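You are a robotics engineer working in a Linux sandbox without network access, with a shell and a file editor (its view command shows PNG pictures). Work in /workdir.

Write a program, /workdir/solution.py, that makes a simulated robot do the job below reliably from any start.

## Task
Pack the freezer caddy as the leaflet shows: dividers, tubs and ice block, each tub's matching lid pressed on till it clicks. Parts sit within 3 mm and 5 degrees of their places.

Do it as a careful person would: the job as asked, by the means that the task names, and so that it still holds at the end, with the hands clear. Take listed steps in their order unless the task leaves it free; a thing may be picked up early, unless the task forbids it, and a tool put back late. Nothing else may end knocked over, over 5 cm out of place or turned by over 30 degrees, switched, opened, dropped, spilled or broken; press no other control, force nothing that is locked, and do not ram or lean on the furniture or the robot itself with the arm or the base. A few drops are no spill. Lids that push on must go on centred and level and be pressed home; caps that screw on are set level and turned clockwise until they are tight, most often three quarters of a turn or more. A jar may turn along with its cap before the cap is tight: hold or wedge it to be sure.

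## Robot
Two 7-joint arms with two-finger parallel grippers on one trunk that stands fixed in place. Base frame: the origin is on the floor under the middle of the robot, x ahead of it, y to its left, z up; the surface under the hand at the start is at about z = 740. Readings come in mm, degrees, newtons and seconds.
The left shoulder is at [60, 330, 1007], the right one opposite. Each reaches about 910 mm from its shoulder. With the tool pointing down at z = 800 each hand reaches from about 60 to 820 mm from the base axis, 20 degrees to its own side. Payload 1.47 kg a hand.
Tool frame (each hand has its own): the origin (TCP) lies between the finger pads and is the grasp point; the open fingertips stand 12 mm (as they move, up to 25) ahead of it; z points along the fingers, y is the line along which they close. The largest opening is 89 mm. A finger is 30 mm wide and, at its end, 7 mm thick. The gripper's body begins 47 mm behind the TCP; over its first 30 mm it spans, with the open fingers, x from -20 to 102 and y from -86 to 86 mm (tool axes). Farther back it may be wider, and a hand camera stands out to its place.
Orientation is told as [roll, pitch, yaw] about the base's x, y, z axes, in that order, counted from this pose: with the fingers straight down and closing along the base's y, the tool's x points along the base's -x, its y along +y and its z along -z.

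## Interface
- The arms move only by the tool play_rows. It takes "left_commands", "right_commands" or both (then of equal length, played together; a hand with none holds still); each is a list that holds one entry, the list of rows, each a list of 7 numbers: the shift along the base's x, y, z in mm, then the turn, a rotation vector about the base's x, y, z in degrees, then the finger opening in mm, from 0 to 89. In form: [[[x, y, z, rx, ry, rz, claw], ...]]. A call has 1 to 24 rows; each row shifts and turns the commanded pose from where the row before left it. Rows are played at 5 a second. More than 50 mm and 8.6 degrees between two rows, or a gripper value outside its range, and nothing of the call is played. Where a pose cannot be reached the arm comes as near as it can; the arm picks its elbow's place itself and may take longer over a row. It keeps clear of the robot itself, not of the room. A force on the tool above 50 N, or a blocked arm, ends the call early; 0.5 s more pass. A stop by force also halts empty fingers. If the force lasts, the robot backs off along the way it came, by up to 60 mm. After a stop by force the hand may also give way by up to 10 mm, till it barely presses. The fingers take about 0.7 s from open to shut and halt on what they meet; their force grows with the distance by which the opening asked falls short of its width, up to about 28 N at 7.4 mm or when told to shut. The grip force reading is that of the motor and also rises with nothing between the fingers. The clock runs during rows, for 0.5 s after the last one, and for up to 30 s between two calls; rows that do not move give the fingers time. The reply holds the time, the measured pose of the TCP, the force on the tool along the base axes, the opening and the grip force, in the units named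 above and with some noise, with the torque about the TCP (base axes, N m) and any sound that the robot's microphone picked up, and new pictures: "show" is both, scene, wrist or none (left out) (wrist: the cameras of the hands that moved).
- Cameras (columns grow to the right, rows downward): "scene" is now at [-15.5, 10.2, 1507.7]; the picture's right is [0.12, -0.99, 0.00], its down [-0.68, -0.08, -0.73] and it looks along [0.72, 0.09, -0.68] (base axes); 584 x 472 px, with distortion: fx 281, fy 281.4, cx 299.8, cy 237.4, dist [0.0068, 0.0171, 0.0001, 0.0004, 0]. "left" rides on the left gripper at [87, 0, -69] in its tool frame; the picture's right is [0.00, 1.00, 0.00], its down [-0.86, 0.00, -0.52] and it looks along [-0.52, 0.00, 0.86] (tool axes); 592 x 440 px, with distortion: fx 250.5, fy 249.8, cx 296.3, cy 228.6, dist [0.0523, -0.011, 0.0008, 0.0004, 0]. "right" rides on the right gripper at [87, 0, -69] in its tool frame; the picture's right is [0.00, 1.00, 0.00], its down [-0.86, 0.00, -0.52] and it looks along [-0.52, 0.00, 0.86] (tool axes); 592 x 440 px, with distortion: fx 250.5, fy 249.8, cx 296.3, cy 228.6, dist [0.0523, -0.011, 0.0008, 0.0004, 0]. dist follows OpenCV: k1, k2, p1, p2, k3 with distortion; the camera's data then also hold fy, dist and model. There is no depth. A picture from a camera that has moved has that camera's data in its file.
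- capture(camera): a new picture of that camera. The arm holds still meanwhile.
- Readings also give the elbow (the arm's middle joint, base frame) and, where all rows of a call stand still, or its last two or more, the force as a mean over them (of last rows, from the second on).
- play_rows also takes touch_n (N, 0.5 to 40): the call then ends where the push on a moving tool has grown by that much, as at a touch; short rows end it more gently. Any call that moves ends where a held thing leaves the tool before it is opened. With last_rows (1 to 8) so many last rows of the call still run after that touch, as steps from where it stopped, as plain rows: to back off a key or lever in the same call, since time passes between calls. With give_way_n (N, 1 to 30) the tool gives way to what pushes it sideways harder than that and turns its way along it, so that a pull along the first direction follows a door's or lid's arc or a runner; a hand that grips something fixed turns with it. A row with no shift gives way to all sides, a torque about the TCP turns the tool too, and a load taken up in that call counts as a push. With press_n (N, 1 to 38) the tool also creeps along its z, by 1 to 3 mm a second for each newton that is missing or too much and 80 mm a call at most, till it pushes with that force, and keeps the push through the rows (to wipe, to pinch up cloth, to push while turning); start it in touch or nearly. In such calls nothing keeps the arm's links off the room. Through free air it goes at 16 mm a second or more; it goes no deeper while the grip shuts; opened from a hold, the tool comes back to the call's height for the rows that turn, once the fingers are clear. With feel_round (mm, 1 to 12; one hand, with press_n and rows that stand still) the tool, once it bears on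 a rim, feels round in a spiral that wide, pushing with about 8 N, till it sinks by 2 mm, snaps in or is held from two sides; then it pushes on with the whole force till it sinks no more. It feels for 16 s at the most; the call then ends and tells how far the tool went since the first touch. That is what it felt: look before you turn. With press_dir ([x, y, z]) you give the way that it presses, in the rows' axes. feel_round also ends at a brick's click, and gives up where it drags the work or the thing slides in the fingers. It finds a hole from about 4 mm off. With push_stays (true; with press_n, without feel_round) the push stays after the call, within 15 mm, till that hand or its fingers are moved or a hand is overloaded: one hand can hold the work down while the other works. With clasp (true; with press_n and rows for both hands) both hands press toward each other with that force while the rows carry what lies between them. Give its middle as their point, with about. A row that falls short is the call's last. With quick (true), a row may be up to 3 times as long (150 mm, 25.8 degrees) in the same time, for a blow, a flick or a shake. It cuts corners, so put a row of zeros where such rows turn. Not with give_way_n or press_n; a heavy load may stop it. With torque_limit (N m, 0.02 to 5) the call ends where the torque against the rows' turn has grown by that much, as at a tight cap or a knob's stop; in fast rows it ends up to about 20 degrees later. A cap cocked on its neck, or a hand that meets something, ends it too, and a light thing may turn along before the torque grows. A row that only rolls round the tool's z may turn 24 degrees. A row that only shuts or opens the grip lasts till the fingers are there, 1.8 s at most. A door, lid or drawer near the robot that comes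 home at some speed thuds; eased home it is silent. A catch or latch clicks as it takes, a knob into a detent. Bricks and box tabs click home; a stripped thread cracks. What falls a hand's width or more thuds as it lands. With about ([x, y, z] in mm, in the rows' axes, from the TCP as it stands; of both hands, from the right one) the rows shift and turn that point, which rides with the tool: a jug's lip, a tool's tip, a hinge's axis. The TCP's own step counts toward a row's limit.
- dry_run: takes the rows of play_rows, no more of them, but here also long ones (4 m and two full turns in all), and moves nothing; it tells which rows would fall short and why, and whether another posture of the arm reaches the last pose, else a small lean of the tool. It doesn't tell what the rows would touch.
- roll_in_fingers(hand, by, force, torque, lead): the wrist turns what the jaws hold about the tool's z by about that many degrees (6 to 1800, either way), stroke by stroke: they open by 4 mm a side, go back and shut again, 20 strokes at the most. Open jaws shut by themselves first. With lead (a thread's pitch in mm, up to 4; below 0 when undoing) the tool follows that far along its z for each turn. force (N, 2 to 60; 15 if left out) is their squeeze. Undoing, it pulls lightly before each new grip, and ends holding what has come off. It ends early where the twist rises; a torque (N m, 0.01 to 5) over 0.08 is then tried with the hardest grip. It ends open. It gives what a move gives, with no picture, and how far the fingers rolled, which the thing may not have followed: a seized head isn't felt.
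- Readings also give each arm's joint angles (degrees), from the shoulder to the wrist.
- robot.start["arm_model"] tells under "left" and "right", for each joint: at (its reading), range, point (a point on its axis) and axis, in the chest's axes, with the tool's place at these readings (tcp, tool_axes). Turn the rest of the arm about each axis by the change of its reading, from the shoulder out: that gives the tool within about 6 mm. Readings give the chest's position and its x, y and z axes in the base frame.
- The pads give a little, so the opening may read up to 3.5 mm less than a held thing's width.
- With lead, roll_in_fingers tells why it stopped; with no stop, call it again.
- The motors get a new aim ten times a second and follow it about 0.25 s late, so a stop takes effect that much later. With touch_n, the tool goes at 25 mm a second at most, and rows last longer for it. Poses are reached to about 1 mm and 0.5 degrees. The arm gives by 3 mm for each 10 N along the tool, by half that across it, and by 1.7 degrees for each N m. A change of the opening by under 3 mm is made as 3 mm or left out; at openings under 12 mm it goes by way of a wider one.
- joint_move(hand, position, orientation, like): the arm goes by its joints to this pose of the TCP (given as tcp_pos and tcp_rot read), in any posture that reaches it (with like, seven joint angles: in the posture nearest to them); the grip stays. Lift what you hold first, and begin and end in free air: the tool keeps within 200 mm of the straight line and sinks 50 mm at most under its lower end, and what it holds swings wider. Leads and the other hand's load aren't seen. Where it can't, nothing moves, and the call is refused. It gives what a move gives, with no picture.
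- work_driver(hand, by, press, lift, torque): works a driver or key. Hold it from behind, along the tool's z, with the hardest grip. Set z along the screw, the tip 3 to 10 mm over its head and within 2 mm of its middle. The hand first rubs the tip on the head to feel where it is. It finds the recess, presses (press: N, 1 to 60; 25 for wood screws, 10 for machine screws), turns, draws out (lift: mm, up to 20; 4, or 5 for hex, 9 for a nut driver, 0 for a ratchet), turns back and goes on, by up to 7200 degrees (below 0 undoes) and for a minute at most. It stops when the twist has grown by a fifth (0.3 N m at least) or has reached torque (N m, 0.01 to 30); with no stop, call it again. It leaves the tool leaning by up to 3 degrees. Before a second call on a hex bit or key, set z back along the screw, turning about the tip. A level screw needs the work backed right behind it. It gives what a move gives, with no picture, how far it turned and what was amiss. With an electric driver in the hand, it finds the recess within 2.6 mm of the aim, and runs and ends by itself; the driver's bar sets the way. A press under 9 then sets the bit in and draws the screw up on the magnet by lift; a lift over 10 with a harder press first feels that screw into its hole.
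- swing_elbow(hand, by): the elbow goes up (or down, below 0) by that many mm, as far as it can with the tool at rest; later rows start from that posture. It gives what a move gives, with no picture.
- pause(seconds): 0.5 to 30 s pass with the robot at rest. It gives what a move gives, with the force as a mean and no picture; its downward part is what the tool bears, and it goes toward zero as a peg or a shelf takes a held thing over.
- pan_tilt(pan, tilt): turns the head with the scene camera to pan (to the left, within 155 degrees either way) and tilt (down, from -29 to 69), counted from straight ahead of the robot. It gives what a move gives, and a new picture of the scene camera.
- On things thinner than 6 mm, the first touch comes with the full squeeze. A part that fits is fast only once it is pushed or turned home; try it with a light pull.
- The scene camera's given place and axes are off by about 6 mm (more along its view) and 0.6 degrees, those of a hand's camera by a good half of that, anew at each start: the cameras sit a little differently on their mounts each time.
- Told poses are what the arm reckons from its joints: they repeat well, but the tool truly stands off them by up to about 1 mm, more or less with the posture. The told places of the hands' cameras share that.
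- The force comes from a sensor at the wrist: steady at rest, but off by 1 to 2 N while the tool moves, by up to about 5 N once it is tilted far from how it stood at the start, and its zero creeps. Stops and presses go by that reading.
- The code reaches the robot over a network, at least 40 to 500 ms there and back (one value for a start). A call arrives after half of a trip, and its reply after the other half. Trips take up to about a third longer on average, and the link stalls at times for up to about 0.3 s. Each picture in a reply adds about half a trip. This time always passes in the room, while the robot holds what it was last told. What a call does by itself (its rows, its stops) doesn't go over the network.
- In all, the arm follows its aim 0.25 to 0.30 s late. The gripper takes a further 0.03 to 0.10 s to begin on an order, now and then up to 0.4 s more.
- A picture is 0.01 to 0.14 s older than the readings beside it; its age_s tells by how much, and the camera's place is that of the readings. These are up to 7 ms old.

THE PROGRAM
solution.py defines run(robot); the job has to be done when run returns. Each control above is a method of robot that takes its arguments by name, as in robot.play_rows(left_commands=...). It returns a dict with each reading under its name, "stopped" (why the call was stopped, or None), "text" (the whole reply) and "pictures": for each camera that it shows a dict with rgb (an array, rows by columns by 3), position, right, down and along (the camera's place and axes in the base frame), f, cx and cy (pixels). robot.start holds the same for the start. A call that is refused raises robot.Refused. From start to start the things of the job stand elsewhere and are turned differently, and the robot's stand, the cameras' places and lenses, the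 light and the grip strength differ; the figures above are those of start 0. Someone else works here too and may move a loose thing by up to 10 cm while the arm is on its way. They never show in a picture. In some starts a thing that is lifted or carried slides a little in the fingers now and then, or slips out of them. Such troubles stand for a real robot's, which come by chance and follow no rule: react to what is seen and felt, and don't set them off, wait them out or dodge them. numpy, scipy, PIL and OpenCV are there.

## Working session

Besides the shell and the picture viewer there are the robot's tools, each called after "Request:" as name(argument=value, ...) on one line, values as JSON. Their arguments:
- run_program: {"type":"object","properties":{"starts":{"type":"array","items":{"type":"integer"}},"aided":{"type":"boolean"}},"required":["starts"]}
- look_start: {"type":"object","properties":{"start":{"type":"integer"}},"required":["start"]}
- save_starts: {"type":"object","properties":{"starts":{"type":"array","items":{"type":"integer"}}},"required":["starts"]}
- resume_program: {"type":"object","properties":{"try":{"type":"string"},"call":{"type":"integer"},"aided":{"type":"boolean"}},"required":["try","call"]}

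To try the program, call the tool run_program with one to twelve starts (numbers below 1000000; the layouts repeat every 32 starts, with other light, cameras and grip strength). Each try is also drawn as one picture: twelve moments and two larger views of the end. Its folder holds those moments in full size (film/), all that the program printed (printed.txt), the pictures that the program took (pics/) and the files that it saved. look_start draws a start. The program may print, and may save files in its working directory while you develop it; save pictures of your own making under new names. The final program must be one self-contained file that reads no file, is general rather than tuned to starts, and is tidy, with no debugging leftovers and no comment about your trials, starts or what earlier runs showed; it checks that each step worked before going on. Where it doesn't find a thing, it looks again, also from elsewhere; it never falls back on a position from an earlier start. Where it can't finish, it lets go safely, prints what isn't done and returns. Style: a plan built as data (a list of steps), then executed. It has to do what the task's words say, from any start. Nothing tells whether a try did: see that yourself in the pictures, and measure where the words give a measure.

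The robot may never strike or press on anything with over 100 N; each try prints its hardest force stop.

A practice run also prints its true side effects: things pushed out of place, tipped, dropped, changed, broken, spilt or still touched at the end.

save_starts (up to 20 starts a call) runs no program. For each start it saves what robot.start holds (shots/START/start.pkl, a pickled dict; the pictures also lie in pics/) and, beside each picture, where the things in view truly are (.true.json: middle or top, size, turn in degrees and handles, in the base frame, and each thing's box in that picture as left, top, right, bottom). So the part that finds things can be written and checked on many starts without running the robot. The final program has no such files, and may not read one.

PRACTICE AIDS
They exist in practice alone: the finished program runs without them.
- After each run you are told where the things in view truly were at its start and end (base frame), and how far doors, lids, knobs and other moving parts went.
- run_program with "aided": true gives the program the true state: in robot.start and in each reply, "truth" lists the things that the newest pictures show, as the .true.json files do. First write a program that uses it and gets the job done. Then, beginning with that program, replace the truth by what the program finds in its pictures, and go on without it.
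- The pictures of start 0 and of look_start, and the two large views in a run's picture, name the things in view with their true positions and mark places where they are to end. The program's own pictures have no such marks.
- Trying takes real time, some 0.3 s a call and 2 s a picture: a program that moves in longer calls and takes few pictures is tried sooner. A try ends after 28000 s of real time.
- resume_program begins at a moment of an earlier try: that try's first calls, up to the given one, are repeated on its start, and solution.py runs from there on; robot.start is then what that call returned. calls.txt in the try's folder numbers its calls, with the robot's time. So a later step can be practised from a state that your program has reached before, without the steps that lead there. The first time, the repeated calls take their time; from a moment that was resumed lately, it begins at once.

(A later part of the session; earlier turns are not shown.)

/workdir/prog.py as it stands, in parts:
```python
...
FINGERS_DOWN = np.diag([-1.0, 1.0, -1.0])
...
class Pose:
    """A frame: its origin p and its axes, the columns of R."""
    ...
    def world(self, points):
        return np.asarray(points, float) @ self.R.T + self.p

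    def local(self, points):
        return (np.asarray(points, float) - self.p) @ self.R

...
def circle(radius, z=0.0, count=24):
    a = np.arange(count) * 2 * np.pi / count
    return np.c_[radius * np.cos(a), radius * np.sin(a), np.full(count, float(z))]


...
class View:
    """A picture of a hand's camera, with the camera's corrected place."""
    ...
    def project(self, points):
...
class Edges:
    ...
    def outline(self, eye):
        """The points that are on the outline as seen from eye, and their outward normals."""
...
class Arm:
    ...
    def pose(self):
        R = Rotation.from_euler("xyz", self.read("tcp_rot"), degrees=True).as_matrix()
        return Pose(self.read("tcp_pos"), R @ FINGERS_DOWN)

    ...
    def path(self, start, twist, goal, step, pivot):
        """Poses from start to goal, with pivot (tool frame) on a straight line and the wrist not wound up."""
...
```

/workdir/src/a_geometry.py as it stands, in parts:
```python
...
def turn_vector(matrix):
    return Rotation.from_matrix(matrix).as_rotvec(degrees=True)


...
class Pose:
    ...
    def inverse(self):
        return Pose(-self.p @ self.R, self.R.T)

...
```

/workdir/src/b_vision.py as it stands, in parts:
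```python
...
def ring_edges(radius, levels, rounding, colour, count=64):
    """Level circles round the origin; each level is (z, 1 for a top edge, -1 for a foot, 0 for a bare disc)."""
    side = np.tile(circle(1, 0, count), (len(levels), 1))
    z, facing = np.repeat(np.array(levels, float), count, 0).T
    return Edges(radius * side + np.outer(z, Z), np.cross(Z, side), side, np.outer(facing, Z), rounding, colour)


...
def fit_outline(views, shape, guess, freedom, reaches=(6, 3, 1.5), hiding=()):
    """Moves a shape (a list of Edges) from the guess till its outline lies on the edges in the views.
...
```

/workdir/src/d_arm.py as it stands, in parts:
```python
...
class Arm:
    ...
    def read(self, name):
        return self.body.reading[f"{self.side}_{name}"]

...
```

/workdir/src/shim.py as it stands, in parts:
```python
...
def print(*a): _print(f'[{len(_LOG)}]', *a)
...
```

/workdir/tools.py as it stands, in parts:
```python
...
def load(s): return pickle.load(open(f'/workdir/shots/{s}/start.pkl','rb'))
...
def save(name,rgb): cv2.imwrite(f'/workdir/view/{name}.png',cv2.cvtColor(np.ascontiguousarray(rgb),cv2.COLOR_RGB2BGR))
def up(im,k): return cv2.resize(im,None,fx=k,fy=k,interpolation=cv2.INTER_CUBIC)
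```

```bash
cd /workdir && cat src/d_arm.py src/shim.py build.py exp1.py tools.py
```

```text
# ---------------------------------------------------------------- arms

OPEN = 89.0
LONGEST_STRETCH = 641.0         # from the shoulder to the wrist, with the elbow a little bent


def swing_and_yaw(R):
    """Splits the tool's axes into a lean from the vertical (a rotation vector) and a yaw."""
    axis = np.cross(-Z, R[:, 2])
    swing = unit(axis) * np.degrees(np.arctan2(np.linalg.norm(axis), -R[2, 2]))
    return swing, heading((turn(-swing) @ R @ FINGERS_DOWN)[:, 0])


class Arm:
    """One arm with its gripper and camera. Keeps track of the commanded pose."""

    def __init__(self, body, side):
        self.body, self.side = body, side
        self.sign = 1 if side == "left" else -1
        model = body.reading["arm_model"][side]
        self.shoulder = np.array(model["point"][0]) + body.reading["chest position"]
        self.aim, self.claw = self.pose, OPEN
        self.mount, self.white = np.zeros(6), np.ones(3)

    def read(self, name):
        return self.body.reading[f"{self.side}_{name}"]

    @property
    def pose(self):
        R = Rotation.from_euler("xyz", self.read("tcp_rot"), degrees=True).as_matrix()
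        return Pose(self.read("tcp_pos"), R @ FINGERS_DOWN)

    @property
    def gap(self):
        return self.read("finger_gap")

    @property
    def force(self):
        return np.array(self.read("ft_force"))

    def stretch(self, pose):
        """The least distance from the shoulder at which the wrist can lie for this tool pose."""
        x, y, z = pose.local(self.shoulder)
        return float(np.hypot(np.hypot(x, y) - 76.0, z + 247.0))

    def twist(self, pose):
        """How far the last joint is from the middle of its range, counted like a yaw."""
        return wrap(heading(pose.local(self.shoulder)) + 180.0)

    def reaches(self, pose):
        return self.stretch(pose) < LONGEST_STRETCH and abs(self.twist(pose)) < 150

    def path(self, start, twist, goal, step, pivot):
        """Poses from start to goal, with pivot (tool frame) on a straight line and the wrist not wound up."""
        (swing0, yaw0), (swing1, yaw1) = swing_and_yaw(start.R), swing_and_yaw(goal.R)
        a, b = start.world(pivot), goal.world(pivot)
        spin = wrap(yaw1 - yaw0)
        ahead = twist + spin - wrap(heading(goal.p - self.shoulder) - heading(start.p - self.shoulder))
        spin += 360 * round((self.twist(goal) - ahead) / 360) if abs(ahead) > 150 else 0
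        angle = np.hypot(spin, np.linalg.norm(swing1 - swing0))
        length = np.linalg.norm(b - a) + np.radians(angle) * np.linalg.norm(pivot)
        count = int(np.ceil(max(length / step, angle / 8.0, 1e-6)))
        weights = np.r_[0.4, np.ones(count), 0.4] if step > 10 and count > 1 else np.ones(count)
        poses = []
        for t in np.cumsum(weights) / weights.sum():
            R = turn(swing0 + t * (swing1 - swing0)) @ tool_axes(yaw0 + t * spin)
            poses.append(Pose(a + t * (b - a) - R @ pivot, R))
        return poses

    def play(self, poses, **options):
        """Plays rows through the poses. Gives the reason for a stop, or None."""
        for first in range(0, len(poses), 24):
            part = poses[first:first + 24]
            rows = [[*(b.p - a.p).tolist(), *turn_vector(b.R @ a.R.T).tolist(), float(self.claw)]
                    for a, b in zip([self.aim] + part, part)]
            reply = self.body.call("play_rows", **{f"{self.side}_commands": [rows]}, **options)
            self.aim = self.pose if reply["stopped"] else part[-1]
            if reply["stopped"]:
                return reply["stopped"]
        return None

    def move(self, *goals, step=45.0, pivot=np.zeros(3), touch=None):
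        """Goes through the goals. With touch, tells whether it stopped on something; else it has to arrive."""
        poses, start = [], self.aim
        twist = self.sign * self.read("joint angles")[6]
        for goal in goals:
            poses += self.path(start, twist, goal, step, pivot)
            start, twist = goal, self.twist(goal)
        stopped = self.play(poses + [start], **({"touch_n": touch} if touch else {}))
        if stopped:
            if touch and "force" in stopped:
                return True
            raise Trouble(f"the {self.side} arm was {stopped}")
        here = self.pose
        shift, angle = here.p - start.p, turn_vector(here.R @ start.R.T)
        if np.linalg.norm(shift) > 6 or np.linalg.norm(angle) > 2.5:
            self.aim = here
            raise Trouble(f"the {self.side} arm fell short by {np.linalg.norm(shift):.0f} mm "
                          f"and {np.linalg.norm(angle):.0f} degrees")
        if not touch:
            self.aim = Pose(start.p + 0.4 * shift, turn(0.4 * angle) @ start.R)
        return False

    def set_claw(self, opening):
        self.claw = opening
        self.play([self.aim] * 2)

    def look(self):
        picture = self.body.call("capture", camera=self.side)["pictures"][self.side]
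        return View(picture, self.pose, self.gap, self.mount, self.white)

    def calibrate(self):
        """Finds the camera's mount and colour cast from views of the bare table before the robot."""
        stations = [(0, 0, 160, 45, 0), (0, 0, 160, 135, 0), (0, 0, 160, 225, 0), (0, 0, 160, 305, 0),
                    (0, 0, 130, 180, 25), (0, 40, 130, 90, 28), (-30, -20, 130, 90, -22), (0, -50, 100, 90, 0)]
        for x, y in ((390, 230), (340, 120)):
            views = []
            for dx, dy, height, yaw, tilt in stations:
                self.move(Pose((x + dx, self.sign * (y + dy), TABLE + height), tool_axes(self.sign * yaw, tilt)))
                views.append(self.look())
            mount = find_mount(views)
            if mount is not None:
                pixels = np.concatenate([view.rgb[view.free > 0][::20] for view in views])
                grey = pixels[(np.ptp(pixels, axis=1) < 0.3 * pixels.max(1)) & (pixels.max(1) > 80)]
                self.mount, self.white = mount, np.median(grey / grey.mean(1, keepdims=True), 0)
                return
        raise Trouble(f"the {self.side} camera could not be calibrated")


class Body:
    """The robot, with its newest readings and what it has heard."""

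    def __init__(self, robot):
        self.robot, self.reading = robot, dict(robot.start)
        self.clicks = 0
        self.left, self.right = Arm(self, "left"), Arm(self, "right")

    def call(self, control, **arguments):
        try:
            reply = getattr(self.robot, control)(**arguments)
        except self.robot.Refused as refusal:
            raise Trouble(f"{control} was refused: {refusal}")
        self.reading.update(reply)
        self.clicks += reply["text"].lower().count("click")
        return reply

    def other(self, arm):
        return self.right if arm is self.left else self.left




# ---- development shim (not part of the final program)
import pickle as _pickle, sys as _sys, traceback as _tb
_run = run
_LOG = []
class _Proxy:
    def __init__(s, r): s._r = r; s.start = r.start; s.Refused = r.Refused
    def __getattr__(s, n):
        f = getattr(s._r, n)
        def g(**k):
            r = f(**k)
            e = {a: b for a, b in r.items() if a != 'pictures'}
            e['pictures'] = {c: {a: b for a, b in p.items() if a != 'rgb'} for c, p in (r.get('pictures') or {}).items()}
            _LOG.append((n, k, e)); return r
        return g
_look = Arm.look
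def _look2(self):
    v = _look(self); v.n = len(_LOG); _LOG[-1][2]['view'] = (self.side, self.mount, self.white); return v
Arm.look = _look2
_print = print
def print(*a): _print(f'[{len(_LOG)}]', *a)
def run(robot):
    np.set_printoptions(precision=2, suppress=True, linewidth=200)
    try: _run(_Proxy(robot))
    except Exception: _tb.print_exc(file=_sys.stdout)
    finally:
        _pickle.dump(_LOG, open('log.pkl', 'wb')); _print('\n' + '.' * 10 + '\n' * 1500)
import sys,glob
parts=sorted(glob.glob('/workdir/src/[a-z]_*.py'))
extra=[a for a in sys.argv[1:] if a.endswith('.py')]
src=''.join(open(p).read() for p in parts)
open('/workdir/prog.py','w').write(src)
for e in extra: src+='\n\n'+open(e).read()
if 'final' not in sys.argv: src+=open('/workdir/src/shim.py').read()
open('/workdir/solution.py','w').write(src)
compile(src,'solution.py','exec'); print(len(src.split('\n')),'lines')
def run(robot):
    b=Body(robot)
    print(b.left.read('joint angles'),b.left.twist(b.left.pose),b.right.read('joint angles'),b.right.twist(b.right.pose))
    b.right.move(Pose((380,-400,1000),tool_axes(-90)))
    for a in (b.left,b.right):
        a.calibrate(); print(a.side,a.mount,a.white)
        for y in (100,280,430) if a.sign>0 else (-50,-230,-380):
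            a.move(camera_over(np.array([610,y,1060.]),90*a.sign)); v=a.look(); print('survey',a.read('joint angles'),a.twist(a.pose))
        a.move(Pose((380,400*a.sign,1000),tool_axes(90*a.sign)))
import pickle, json, numpy as np, cv2
def load(s): return pickle.load(open(f'/workdir/shots/{s}/start.pkl','rb'))
def truth(s):
    out=[]
    for c in ['scene','left','right']:
        for t in json.load(open(f'/workdir/shots/{s}/pics/000_{c}.true.json'))['things']:
            if not any(o['name']==t['name'] and o['centre']==t['centre'] for o in out): out.append(t)
    return out
def save(name,rgb): cv2.imwrite(f'/workdir/view/{name}.png',cv2.cvtColor(np.ascontiguousarray(rgb),cv2.COLOR_RGB2BGR))
def up(im,k): return cv2.resize(im,None,fx=k,fy=k,interpolation=cv2.INTER_CUBIC)
```

View /workdir/start0/pics/000_scene.png

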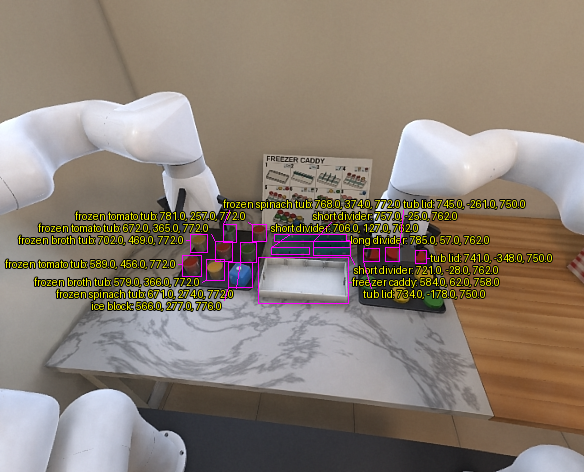

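```bash
cd /workdir && ls runs/* | head -80; ls runs/007_start0/pics | head -60; python3 -c "
import pickle
L=pickle.load(open('runs/007_start0/log.pkl','rb'))
print(len(L))
for i,(n,k,e) in enumerate(L):
    if n=='capture': print(i+1,n,k,[ (t['name']) for t in e.get('truth',[])][:3], len(e.get('truth',[])))
print(L[20][2]['text'])
print(L[19][2]['truth'])
"; ls view
```

```text
runs/003_start0:
calls.txt
film
film.png
log.pkl
pics
printed.txt
solution.py

runs/004_start0:
calls.txt
film
film.png
log.pkl
pics
printed.txt
solution.py

runs/004_start1:
calls.txt
film
film.png
log.pkl
pics
printed.txt
solution.py

runs/005_start0:
calls.txt
film
film.png
log.pkl
pics
printed.txt
solution.py

runs/006_start0:
calls.txt
film
film.png
log.pkl
pics
printed.txt
solution.py

runs/007_start0:
calls.txt
film
film.png
log.pkl
pics
printed.txt
solution.py

runs/007_start13:
calls.txt
film
film.png
log.pkl
pics
printed.txt
solution.py

runs/007_start21:
calls.txt
film
film.png
log.pkl
pics
printed.txt
solution.py

runs/007_start24:
calls.txt
film
film.png
log.pkl
pics
printed.txt
solution.py
000_left.json
000_left.png
000_right.json
000_right.png
000_scene.json
000_scene.png
004_left.json
004_left.png
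006_left.json
006_left.png
009_left.json
009_left.png
011_left.json
011_left.png
014_left.json
014_left.png
016_left.json
016_left.png
019_left.json
019_left.png
021_left.json
021_left.png
024_left.json
024_left.png
026_left.json
026_left.png
028_left.json
028_left.png
032_right.json
032_right.png
035_right.json
035_right.png
037_right.json
037_right.png
040_right.json
040_right.png
042_right.json
042_right.png
045_right.json
045_right.png
047_right.json
047_right.png
049_right.json
049_right.png
053_right.json
053_right.png
055_right.json
055_right.png
057_right.json
057_right.png
47
3 capture {'camera': 'left'} ['freezer caddy', 'long divider', 'short divider'] 16
5 capture {'camera': 'left'} ['freezer caddy', 'long divider', 'short divider'] 16
7 capture {'camera': 'left'} ['freezer caddy', 'long divider', 'short divider'] 16
9 capture {'camera': 'left'} ['freezer caddy', 'long divider', 'short divider'] 16
11 capture {'camera': 'left'} ['freezer caddy', 'long divider', 'short divider'] 16
13 capture {'camera': 'left'} ['freezer caddy', 'long divider', 'short divider'] 16
15 capture {'camera': 'left'} ['freezer caddy', 'long divider', 'short divider'] 16
17 capture {'camera': 'left'} ['freezer caddy', 'long divider', 'short divider'] 16
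19 capture {'camera': 'left'} ['freezer caddy', 'long divider', 'short divider'] 16
21 capture {'camera': 'left'} ['freezer caddy', 'long divider', 'short divider'] 16
23 capture {'camera': 'left'} ['freezer caddy', 'long divider', 'short divider'] 16
26 capture {'camera': 'right'} ['freezer caddy', 'long divider', 'short divider'] 16
28 capture {'camera': 'right'} ['freezer caddy', 'long divider', 'short divider'] 16
30 capture {'camera': 'right'} ['freezer caddy', 'long divider', 'short divider'] 16
32 capture {'camera': 'right'} ['freezer caddy', 'long divider', 'short divider'] 16
34 capture {'camera': 'right'} ['freezer caddy', 'long divider', 'short divider'] 16
36 capture {'camera': 'right'} ['freezer caddy', 'long divider', 'short divider'] 16
38 capture {'camera': 'right'} ['freezer caddy', 'long divider', 'short divider'] 16
40 capture {'camera': 'right'} ['freezer caddy', 'long divider', 'short divider'] 16
42 capture {'camera': 'right'} ['freezer caddy', 'long divider', 'short divider'] 16
44 capture {'camera': 'right'} ['freezer caddy', 'long divider', 'short divider'] 16
46 capture {'camera': 'right'} ['freezer caddy', 'long divider', 'short divider'] 16
taken
[{'name': 'freezer caddy', 'centre': [584.0, 62.0, 758.0], 'size': [288.0, 148.0, 36.0], 'yaw': -89.0, 'tilt': 0, 'foot_top_z': [740.0, 776.0]}, {'name': 'long divider', 'centre': [785.0, 57.0, 762.0], 'size': [279.0, 4.0, 36.0], 'yaw': -84.0, 'tilt': 0, 'foot_top_z': [744.0, 780.0]}, {'name': 'short divider', 'centre': [706.0, 127.0, 762.0], 'size': [139.0, 4.0, 36.0], 'yaw': -84.0, 'tilt': 0, 'foot_top_z': [744.0, 780.0]}, {'name': 'short divider', 'centre': [721.0, -28.0, 762.0], 'size': [139.0, 4.0, 36.0], 'yaw': -84.0, 'tilt': 0, 'foot_top_z': [744.0, 780.0]}, {'name': 'short divider', 'centre':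 [757.0, -25.0, 762.0], 'size': [139.0, 4.0, 36.0], 'yaw': -84.0, 'tilt': 0, 'foot_top_z': [744.0, 780.0]}, {'name': 'frozen tomato tub', 'centre': [672.0, 365.0, 772.0], 'size': [54.0, 54.0, 56.0], 'yaw': -90.0, 'tilt': 0, 'foot_top_z': [744.0, 800.0]}, {'name': 'frozen tomato tub', 'centre': [589.0, 456.0, 772.0], 'size': [54.0, 54.0, 56.0], 'yaw': 0.0, 'tilt': 0, 'foot_top_z': [744.0, 800.0]}, {'name': 'frozen tomato tub', 'centre': [781.0, 257.0, 772.0], 'size': [54.0, 54.0, 56.0], 'yaw': 4.0, 'tilt': 0, 'foot_top_z': [744.0, 800.0]}, {'name': 'frozen broth tub', 'centre': [579.0, 366.0, 772.0], 'size': [54.0, 54.0, 56.0], 'yaw': -90.0, 'tilt': 0, 'foot_top_z': [744.0, 800.0]}, {'name': 'frozen spinach tub', 'centre': [671.0, 274.0, 772.0], 'size': [54.0, 54.0, 56.0], 'yaw': -90.0, 'tilt': 0, 'foot_top_z': [744.0, 800.0]}, {'name': 'frozen spinach tub', 'centre': [768.0, 374.0, 772.0], 'size': [54.0, 54.0, 56.0], 'yaw': 65.0, 'tilt': 0, 'foot_top_z': [744.0, 800.0]}, {'name': 'frozen broth tub', 'centre': [702.0, 469.0, 772.0], 'size': [54.0, 54.0, 56.0], 'yaw': -119.0, 'tilt': 0, 'foot_top_z': [744.0, 800.0]}, {'name': 'ice block', 'centre': [566.0, 277.0, 776.0], 'size': [56.0, 56.0, 65.0], 'yaw': -16.0, 'tilt': 0, 'foot_top_z': [744.0, 809.0]}, {'name': 'tub lid', 'centre': [741.0, -348.0, 750.0], 'size': [60.0, 60.0, 12.0], 'yaw': -60.0, 'tilt': 0, 'foot_top_z': [744.0, 756.0]}, {'name': 'tub lid', 'centre': [734.0, -178.0, 750.0], 'size': [60.0, 60.0, 12.0], 'yaw': 27.0, 'tilt': 0, 'foot_top_z': [744.0, 756.0]}, {'name': 'tub lid', 'centre': [745.0, -261.0, 750.0], 'size': [60.0, 60.0, 12.0], 'yaw': -91.0, 'tilt': 0, 'foot_top_z': [744.0, 756.0]}]
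a.png
b.png
c.png
g0.png
g1.png
g2.png
g3.png
```

```bash
cd /workdir && cat > dev.py <<'EOF'
import pickle, glob, json, os, numpy as np, cv2
import prog as P
from prog import *
from tools import save, up
np.set_printoptions(precision=2, suppress=True, linewidth=200)
def log(run): return pickle.load(open(f'/workdir/runs/{run}/log.pkl','rb'))
def views(run, mounts=True, only=None):
    """call number (shim's) -> View"""
    L=log(run); files=sorted([f for f in glob.glob(f'/workdir/runs/{run}/pics/*.png') if not os.path.basename(f).startswith('000')], key=lambda f:int(os.path.basename(f).split('_')[0]))
    caps=[(i+1,k,e) for i,(n,k,e) in enumerate(L) if e['pictures']]
    last={}
    for i,k,e in caps:
        if 'view' in e: last[e['view'][0]]=e['view'][1:]
    out={}
    for (i,k,e),f in zip(caps,files):
        if only is not None and i not in only: continue
        side=k['camera']; assert side in f
        pic=dict(e['pictures'][side]); pic['rgb']=cv2.imread(f)[...,::-1]
        R=Rotation.from_euler("xyz", e[side+"_tcp_rot"], degrees=True).as_matrix()
        v=View(pic,Pose(e[side+'_tcp_pos'],R@FINGERS_DOWN),e[side+'_finger_gap'],*last[side])
        v.n=i; v.side=side; v.truth=e.get('truth'); v.file=f
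        out[i]=v
    return out
def show(v,k=2): return up(np.clip(v.rgb,0,255).astype(np.uint8),k)
def dots(im,px,k,col=(255,0,255),r=1):
    for p in np.reshape(px,(-1,2)): cv2.circle(im,tuple(np.int32(np.round(((p+0.5)*k-0.5)*16))),r*16,col,-1,cv2.LINE_AA,4)
def draw(im,v,shape,pose,k,col=(255,0,255)):
    for e in shape:
        pts,_,_=e.outline(pose.local(v.camera.p))
        if len(pts):
            px=v.project(pose.world(pts)); px=px[(np.abs(px)<2000).all(1)]; dots(im,px,k,col)
def tile(ims,cols):
    h=max(i.shape[0] for i in ims); w=max(i.shape[1] for i in ims)
    rows=(len(ims)+cols-1)//cols; out=np.zeros((rows*h,cols*w,3),np.uint8)
    for n,i in enumerate(ims):
        if i.ndim==2: i=np.dstack([i]*3)
        out[n//cols*h:n//cols*h+i.shape[0],n%cols*w:n%cols*w+i.shape[1]]=i
    return out
EOF
python3 - <<'EOF'
from dev import *
V=views('007_start13')
ims=[]
for i in (19,21,23,42,44,46):
    im=show(V[i],1); im[V[i].free==0]//=2; ims.append(im)
save('a',tile(ims,3))
EOF
```

```text
Traceback (most recent call last):
  File "<stdin>", line 2, in <module>
  File "/workdir/dev.py", line 19, in views
    R=Rotation.from_euler("xyz", e[side+"_tcp_rot"], degrees=True).as_matrix()
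                                 ~^^^^^^^^^^^^^^^^^
KeyError: 'left_tcp_rot'
```

View /workdir/view/a.png

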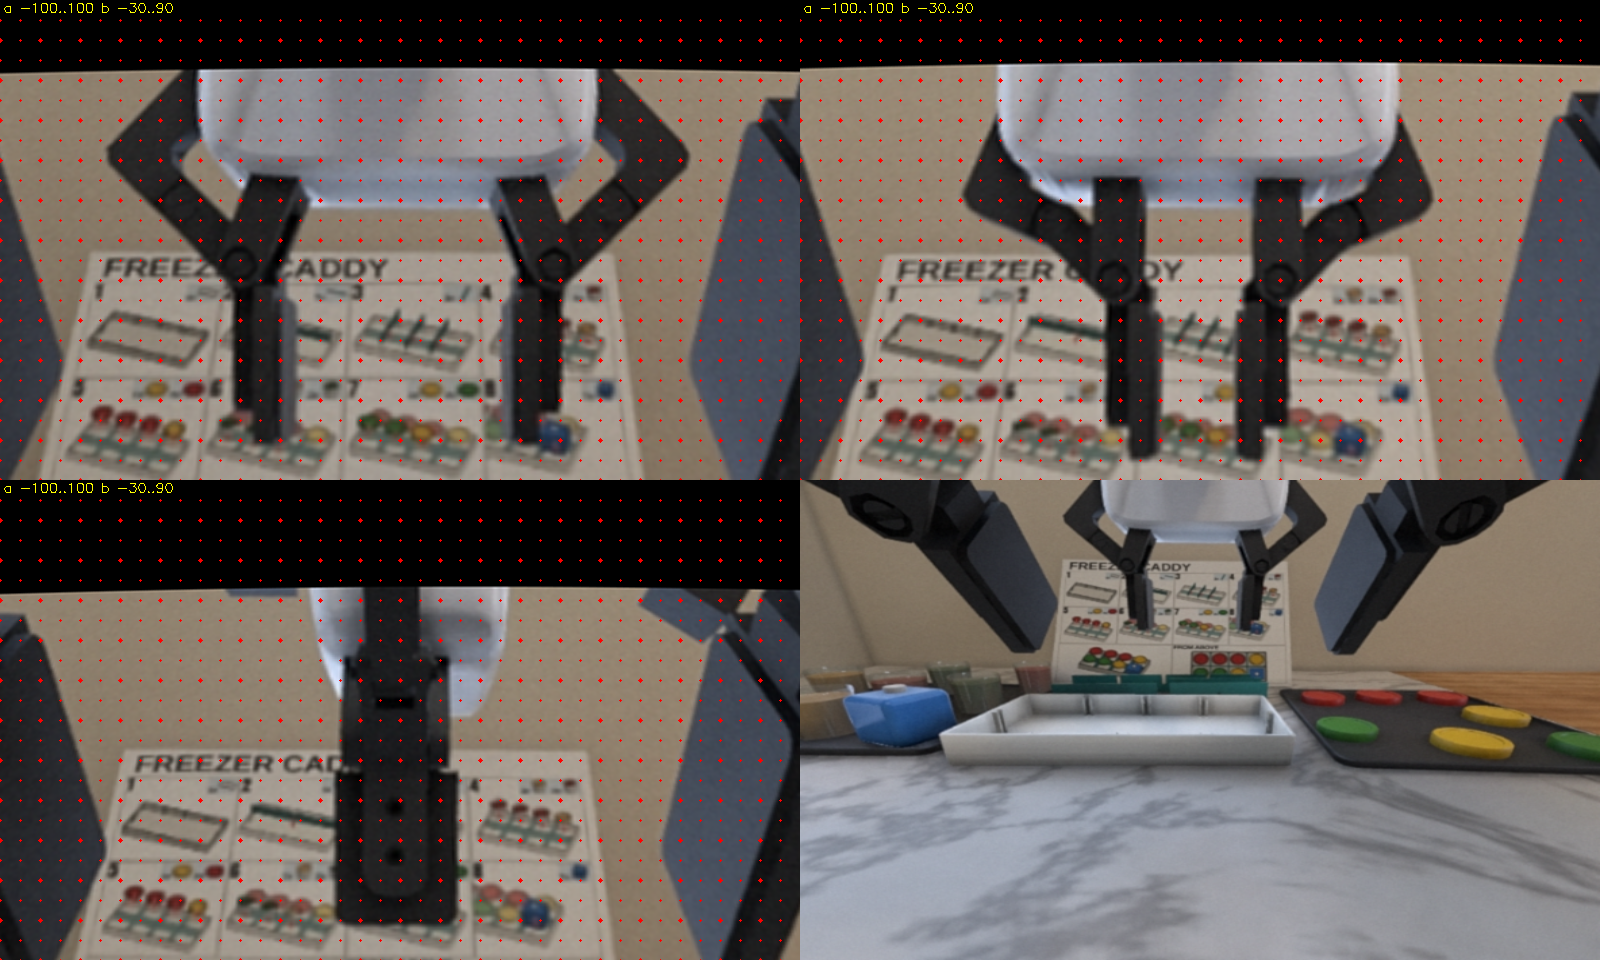

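```bash
cd /workdir && python3 - <<'EOF'
s=open('dev.py').read()
s=s.replace("    caps=[(i+1,k,e) for i,(n,k,e) in enumerate(L) if e['pictures']]\n","""    caps=[]; acc={}
    for i,(n,k,e) in enumerate(L):
        acc={**acc,**e}
        if e['pictures']: caps.append((i+1,k,acc))
        acc={a:b for a,b in acc.items() if a!='view'}
""")
open('dev.py','w').write(s)
EOF
python3 - <<'EOF'
from dev import *
L=log('007_start13'); print(L[2][2].keys()); print(L[3][2].keys()); print(L[2][2]['pictures'])
V=views('007_start13')
ims=[]
for i in (19,21,23,42,44,46):
    im=show(V[i],1); im[V[i].free==0]//=2; ims.append(im)
save('a',tile(ims,3))
EOF
```

```text
dict_keys(['stopped', 'text', 'time', 'left_tcp_pos', 'left_tcp_rot', 'left_ft_force', 'left_torque', 'left_finger_gap', 'left_grasp_force', 'left_joint angles', 'left_elbow', 'right_tcp_pos', 'right_tcp_rot', 'right_ft_force', 'right_torque', 'right_finger_gap', 'right_grasp_force', 'right_joint angles', 'right_elbow', "left joints allow a turn about the tool's z of", 'chest position', 'chest axes', 'head pan, tilt', 'truth', 'pictures'])
dict_keys(['stopped', 'text', 'taken', 'truth', 'pictures', 'view'])
{}Traceback (most recent call last):
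  File "<stdin>", line 6, in <module>
KeyError: 19
```

View /workdir/view/a.png

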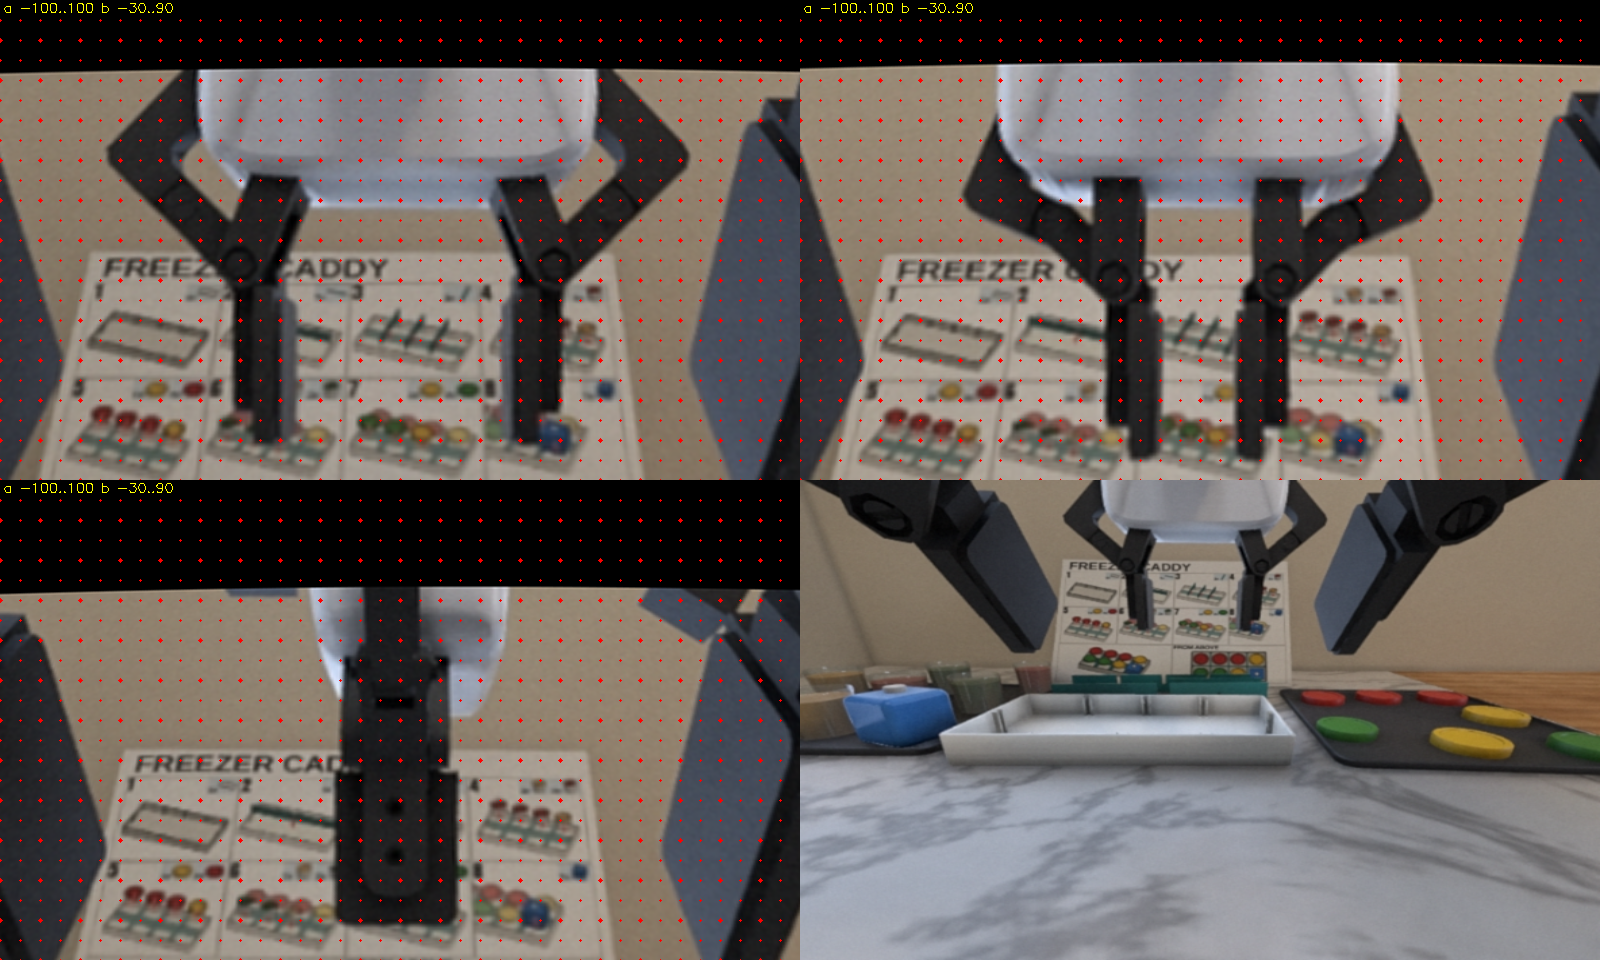

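```bash
cd /workdir && cat >> dev.py <<'EOF'
def surveys(s):
    V=list(views(f'007_start{s}').values())
    return [v for v in V if v.side=='left'][-3:],[v for v in V if v.side=='right'][-3:]
EOF
python3 - <<'EOF'
from dev import *
l,r=surveys(13)
ims=[]
for v in l+r:
    im=show(v,1); im[v.free==0]//=2; ims.append(im)
    print((v.tool.inverse()@v.told).p, turn_vector((v.tool.inverse()@v.told).R))
save('a',tile(ims,3))
EOF
```

```text
[ 85.97   0.39 -69.13] [-24.47 -24.27  87.54]
[ 86.17   0.61 -68.89] [-24.45 -24.29  87.63]
[ 85.83   0.51 -69.1 ] [-24.47 -24.25  87.63]
[ 85.89   0.72 -68.67] [-24.41 -24.48  87.64]
[ 85.88   0.65 -69.18] [-24.31 -24.46  87.65]
[ 86.27   0.75 -69.06] [-24.35 -24.46  87.63]
```

View /workdir/view/a.png

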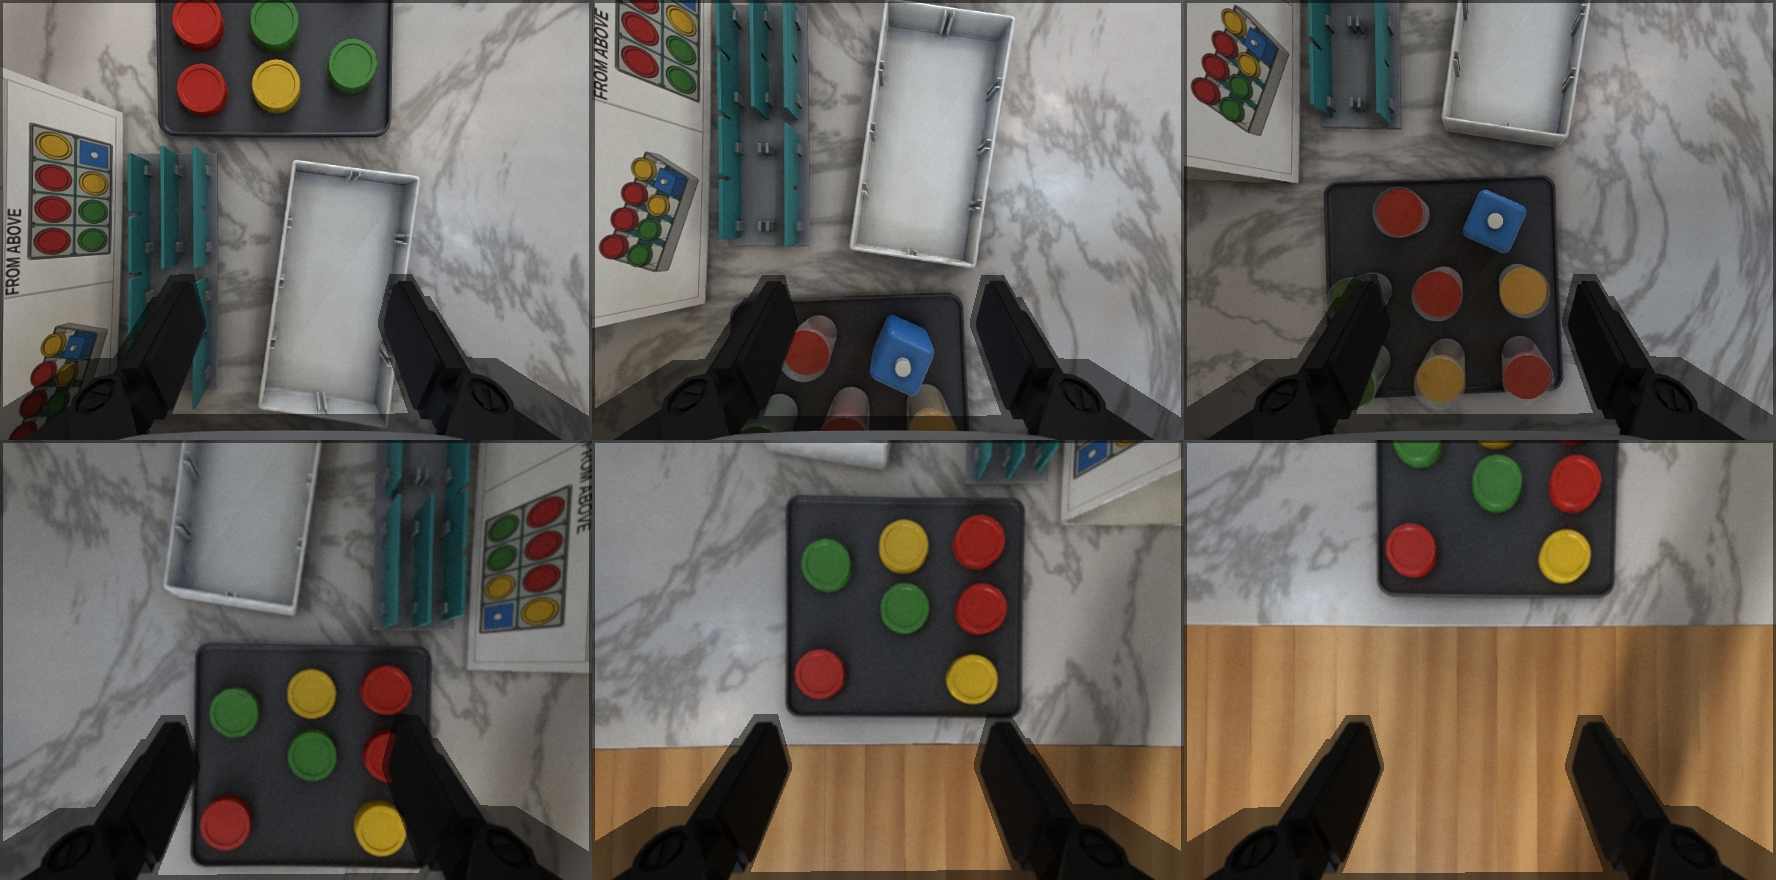

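```bash
cd /workdir && python3 - <<'EOF'
from dev import *
l,r=surveys(13)
def crop(v,x,y,w,h,k): return up(np.clip(v.rgb[y:y+h,x:x+w]*1.3,0,255).astype(np.uint8),k)
save('a',tile([crop(l[2],130,170,260,240,3),crop(l[1],240,0,200,270,3)],2))
EOF
```

```text
(no output)
```

View /workdir/view/a.png

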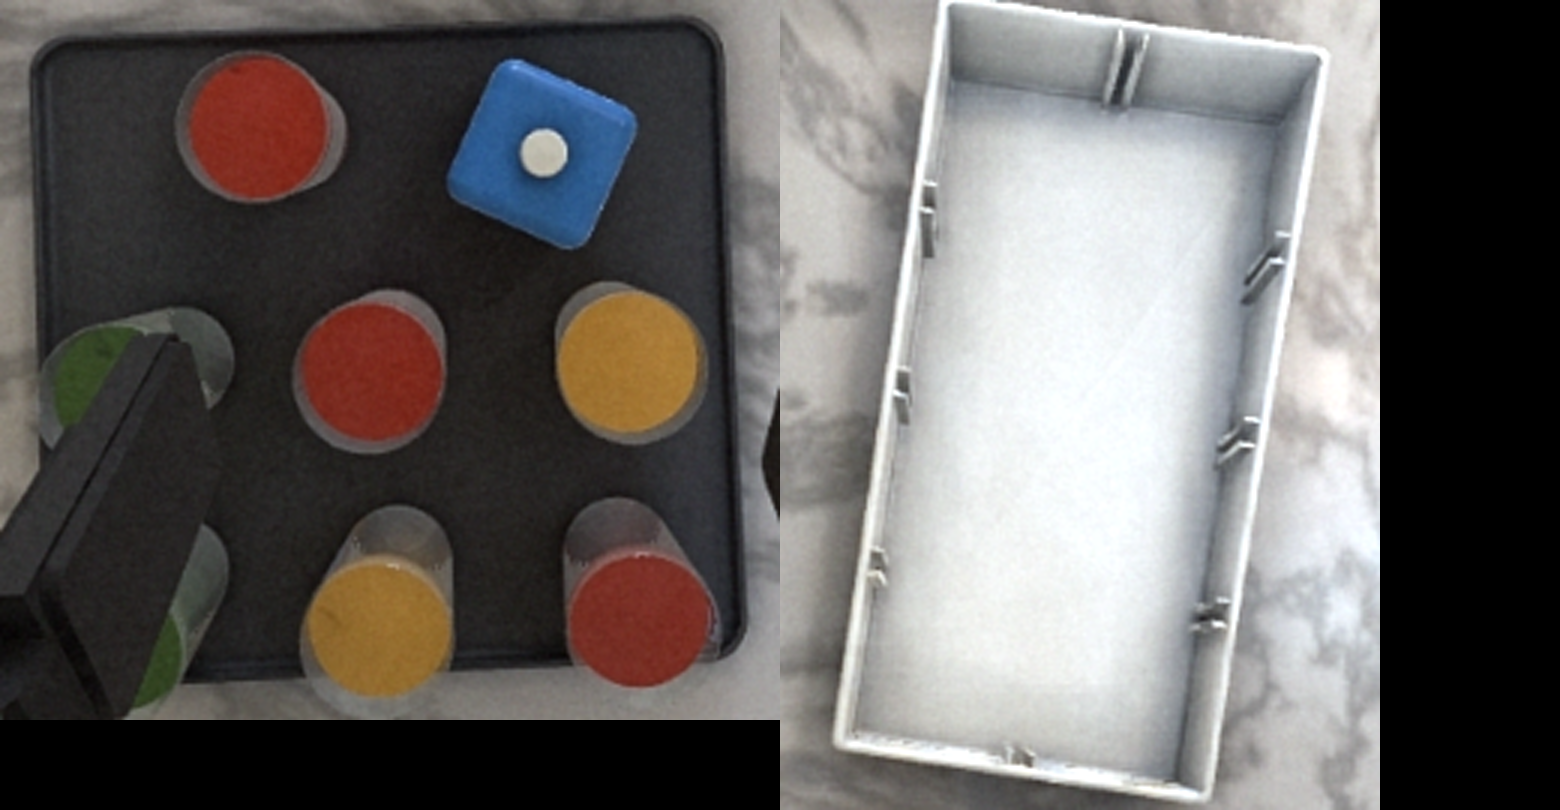

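```bash
cd /workdir && cat > m1.py <<'EOF'
from dev import *
COL={'tomato':'red','broth':'yellow','spinach':'green'}
for s in (0,5,8,13,21,24):
    V=list(views(f'007_start{s}').values())
    l,r=[v for v in V if v.side=='left'],[v for v in V if v.side=='right']
    T={}
    for v in V:
        for t in v.truth: T[(t['name'],tuple(t['centre']))]=t
    res=[]
    for t in T.values():
        c=[COL[k] for k in COL if k in t['name']]
        if not c: continue
        p=np.array(t['centre']); p[2]=744
        best=None
        for rad in np.arange(23,27.1,0.5):
            f=fit_outline(l[-3:],[ring_edges(rad,[(45,1)],0,c[0])],Pose(p),(3,3,5,0,0,0),reaches=(4,2,1.5))
            e=np.hypot(*(f.pose.p-p)[:2])
            if best is None or e<best[0]: best=(e,rad,f)
        f=fit_outline(l[-3:],[ring_edges(25,[(45,1)],0,c[0])],Pose(p),(3,3,5,0,0,0),reaches=(4,2,1.5))
        print(s,c,p,'best r',best[1],best[2].pose.p-p,'| r25',f.pose.p-p,round(f.support,2),f.count,f.doubt[:3])
EOF
python3 m1.py
```

```text
0 ['red'] [672. 365. 744.] best r 27.0 [-0.68 -0.85 -4.38] | r25 [-0.85 -1.    1.29] 1.0 77 [0.27 0.21 0.56]
0 ['red'] [589. 456. 744.] best r 26.5 [-0.86 -0.8  -5.48] | r25 [ 0.23 -1.95  8.43] 1.0 62 [0.25 0.26 1.54]
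0 ['red'] [781. 257. 744.] best r 23.0 [-0.97 -0.36  3.3 ] | r25 [-0.73 -1.04  0.15] 1.0 71 [0.47 0.31 0.6 ]
0 ['yellow'] [579. 366. 744.] best r 27.0 [-0.61 -1.31 -3.21] | r25 [-0.33 -1.45  3.03] 0.94 74 [0.24 0.21 0.55]
0 ['green'] [671. 274. 744.] best r 24.5 [ 0.28 -0.45  1.31] | r25 [ 0.03 -0.53  0.49] 1.0 84 [0.25 0.29 0.6 ]
0 ['green'] [768. 374. 744.] best r 25.5 [-0.89 -1.41 -1.12] | r25 [-0.7  -1.6  -0.58] 1.0 57 [0.64 0.27 0.92]
0 ['yellow'] [702. 469. 744.] best r 23.0 [0.13 0.02 6.21] | r25 [-0.95 -1.49  3.56] 1.0 28 [1.12 0.57 2.49]
5 ['red'] [663. 313. 744.] best r 25.5 [ 0.14 -0.03  1.12] | r25 [0.07 0.17 2.55] 1.0 81 [0.24 0.22 0.54]
5 ['red'] [571. 404. 744.] best r 25.0 [-0.5  -0.04  2.97] | r25 [-0.5  -0.04  2.97] 1.0 81 [0.24 0.22 0.54]
5 ['red'] [778. 230. 744.] best r 24.0 [0.1  0.04 2.34] | r25 [-0.29  0.32  1.57] 1.0 74 [0.38 0.32 0.52]
5 ['yellow'] [570. 313. 744.] best r 27.0 [-0.14  0.05 -2.53] | r25 [0.15 0.93 3.27] 0.81 66 [0.26 0.22 0.54]
5 ['green'] [663. 222. 744.] best r 24.0 [ 0.19 -0.12  2.88] | r25 [-0.38 -0.23  1.51] 0.92 103 [0.19 0.19 0.29]
5 ['green'] [762. 318. 744.] best r 27.0 [ 0.09  0.09 -1.91] | r25 [-0.09  0.52  1.91] 1.0 71 [0.44 0.22 0.62]
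5 ['yellow'] [754. 394. 744.] best r 26.5 [-0.17  0.35 -1.2 ] | r25 [-0.39  0.55  2.12] 0.95 39 [1.13 0.42 1.94]
8 ['red'] [685. 337. 744.] best r 24.5 [0.21 0.25 1.96] | r25 [0.52 0.15 0.5 ] 0.96 73 [0.29 0.2  0.53]
8 ['red'] [576. 440. 744.] best r 26.0 [-0.3  -0.14 -0.95] | r25 [-0.27 -0.79  1.86] 0.83 75 [0.21 0.24 0.49]
8 ['red'] [786. 303. 744.] best r 23.5 [0.53 0.82 2.42] | r25 [ 1.09  0.52 -0.24] 1.0 69 [0.48 0.23 0.57]
8 ['yellow'] [576. 349. 744.] best r 26.0 [ 0.06 -0.13 -1.46] | r25 [0.18 0.01 1.4 ] 0.88 70 [0.23 0.2  0.53]
8 ['green'] [668. 258. 744.] best r 27.0 [ 1.09  0.15 -3.28] | r25 [ 1.66  0.19 -0.07] 0.94 107 [0.2  0.17 0.28]
8 ['green'] [777. 421. 744.] best r 25.0 [-0.36  0.69  1.12] | r25 [-0.36  0.69  1.12] 1.0 36 [1.82 0.28 2.45]
8 ['yellow'] [672. 456. 744.] best r 26.5 [ 0.04  0.04 -2.16] | r25 [0.21 0.2  1.43] 1.0 68 [0.29 0.33 0.83]
13 ['red'] [654. 499. 744.] best r 23.5 [-0.19  0.37  4.78] | r25 [-1.96  0.19  4.14] 1.0 40 [0.6  0.91 2.54]
13 ['red'] [558. 586. 744.] best r 25.0 [-0.9  -0.2   3.14] | r25 [-0.9  -0.2   3.14] 1.0 36 [0.63 1.74 2.55]
13 ['red'] [696. 411. 744.] best r 25.5 [-1.67  0.87 -0.97] | r25 [-1.74  0.76  0.19] 1.0 64 [0.33 0.26 0.6 ]
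13 ['yellow'] [561. 495. 744.] best r 24.0 [ 0.3  -0.02  9.82] | r25 [-0.02  0.38  5.82] 1.0 40 [0.63 0.87 2.52]
13 ['green'] [743. 506. 744.] best r 23.5 [-0.21  0.06 -0.3 ] | r25 [-1.09  0.99 -1.21] 1.0 14 [1.99 1.04 3.53]
13 ['green'] [743. 594. 744.] best r 23.0 [0. 0. 0.] | r25 [-1.36  0.74 -0.23] 1.0 8 [1.56 2.05 3.26]
13 ['yellow'] [651. 590. 744.] best r 23.5 [-1.58  0.58  3.37] | r25 [-2.05 -0.43  2.56] 0.94 34 [0.56 1.83 2.64]
21 ['red'] [654. 430. 744.] best r 26.0 [-0.32 -0.4  -1.36] | r25 [-0.36 -0.96  1.33] 0.86 71 [0.25 0.27 0.56]
21 ['red'] [564. 537. 744.] best r 23.5 [-0.3   0.21  4.14] | r25 [-0.01 -1.28  3.86] 1.0 37 [0.62 1.38 2.76]
21 ['red'] [762. 360. 744.] best r 24.5 [-0.25 -0.54 -0.14] | r25 [-0.65 -0.37 -0.4 ] 1.0 57 [0.61 0.28 0.91]
21 ['yellow'] [547. 419. 744.] best r 25.0 [-0.43 -0.16  1.54] | r25 [-0.43 -0.16  1.54] 0.78 61 [0.3  0.26 0.58]
21 ['green'] [653. 339. 744.] best r 26.5 [ 0.01 -0.01 -3.1 ] | r25 [-0.34  0.33  1.7 ] 0.9 70 [0.24 0.22 0.56]
21 ['green'] [771. 471. 744.] best r 26.0 [ 0.28  0.05 -3.81] | r25 [-1.02 -0.35 -0.15] 1.0 36 [1.75 0.5  2.51]
21 ['yellow'] [682. 533. 744.] best r 27.0 [-0.29  0.25 -3.67] | r25 [-1.4  -0.17  1.92] 0.97 30 [0.89 1.36 2.82]
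24 ['red'] [617. 364. 744.] best r 26.5 [-0.6  -0.02 -1.73] | r25 [-0.74 -0.14  2.82] 0.9 74 [0.22 0.2  0.51]
24 ['red'] [525. 502. 744.] best r 25.5 [-0.26 -0.26  3.04] | r25 [ 0.28 -0.58  5.18] 1.0 24 [1.24 1.   2.78]
24 ['red'] [722. 330. 744.] best r 25.0 [-0.55 -0.54  0.29] | r25 [-0.55 -0.54  0.29] 1.0 54 [0.44 0.38 0.91]
24 ['yellow'] [528. 425. 744.] best r 27.0 [-0.41  0.29 -1.11] | r25 [-0.67 -0.14  2.78] 0.89 67 [0.33 0.3  0.6 ]
24 ['green'] [701. 440. 744.] best r 24.0 [-0.62  0.17  2.97] | r25 [-0.88  0.43  1.21] 0.97 62 [0.35 0.3  0.61]
24 ['green'] [712. 520. 744.] best r 23.0 [0. 0. 0.] | r25 [0. 0. 0.] 0.0 0 [3. 3. 5.]
24 ['yellow'] [619. 518. 744.] best r 24.0 [ 0.11 -0.3   5.72] | r25 [-0.42 -1.58  6.22] 1.0 40 [0.28 1.12 2.56]
```

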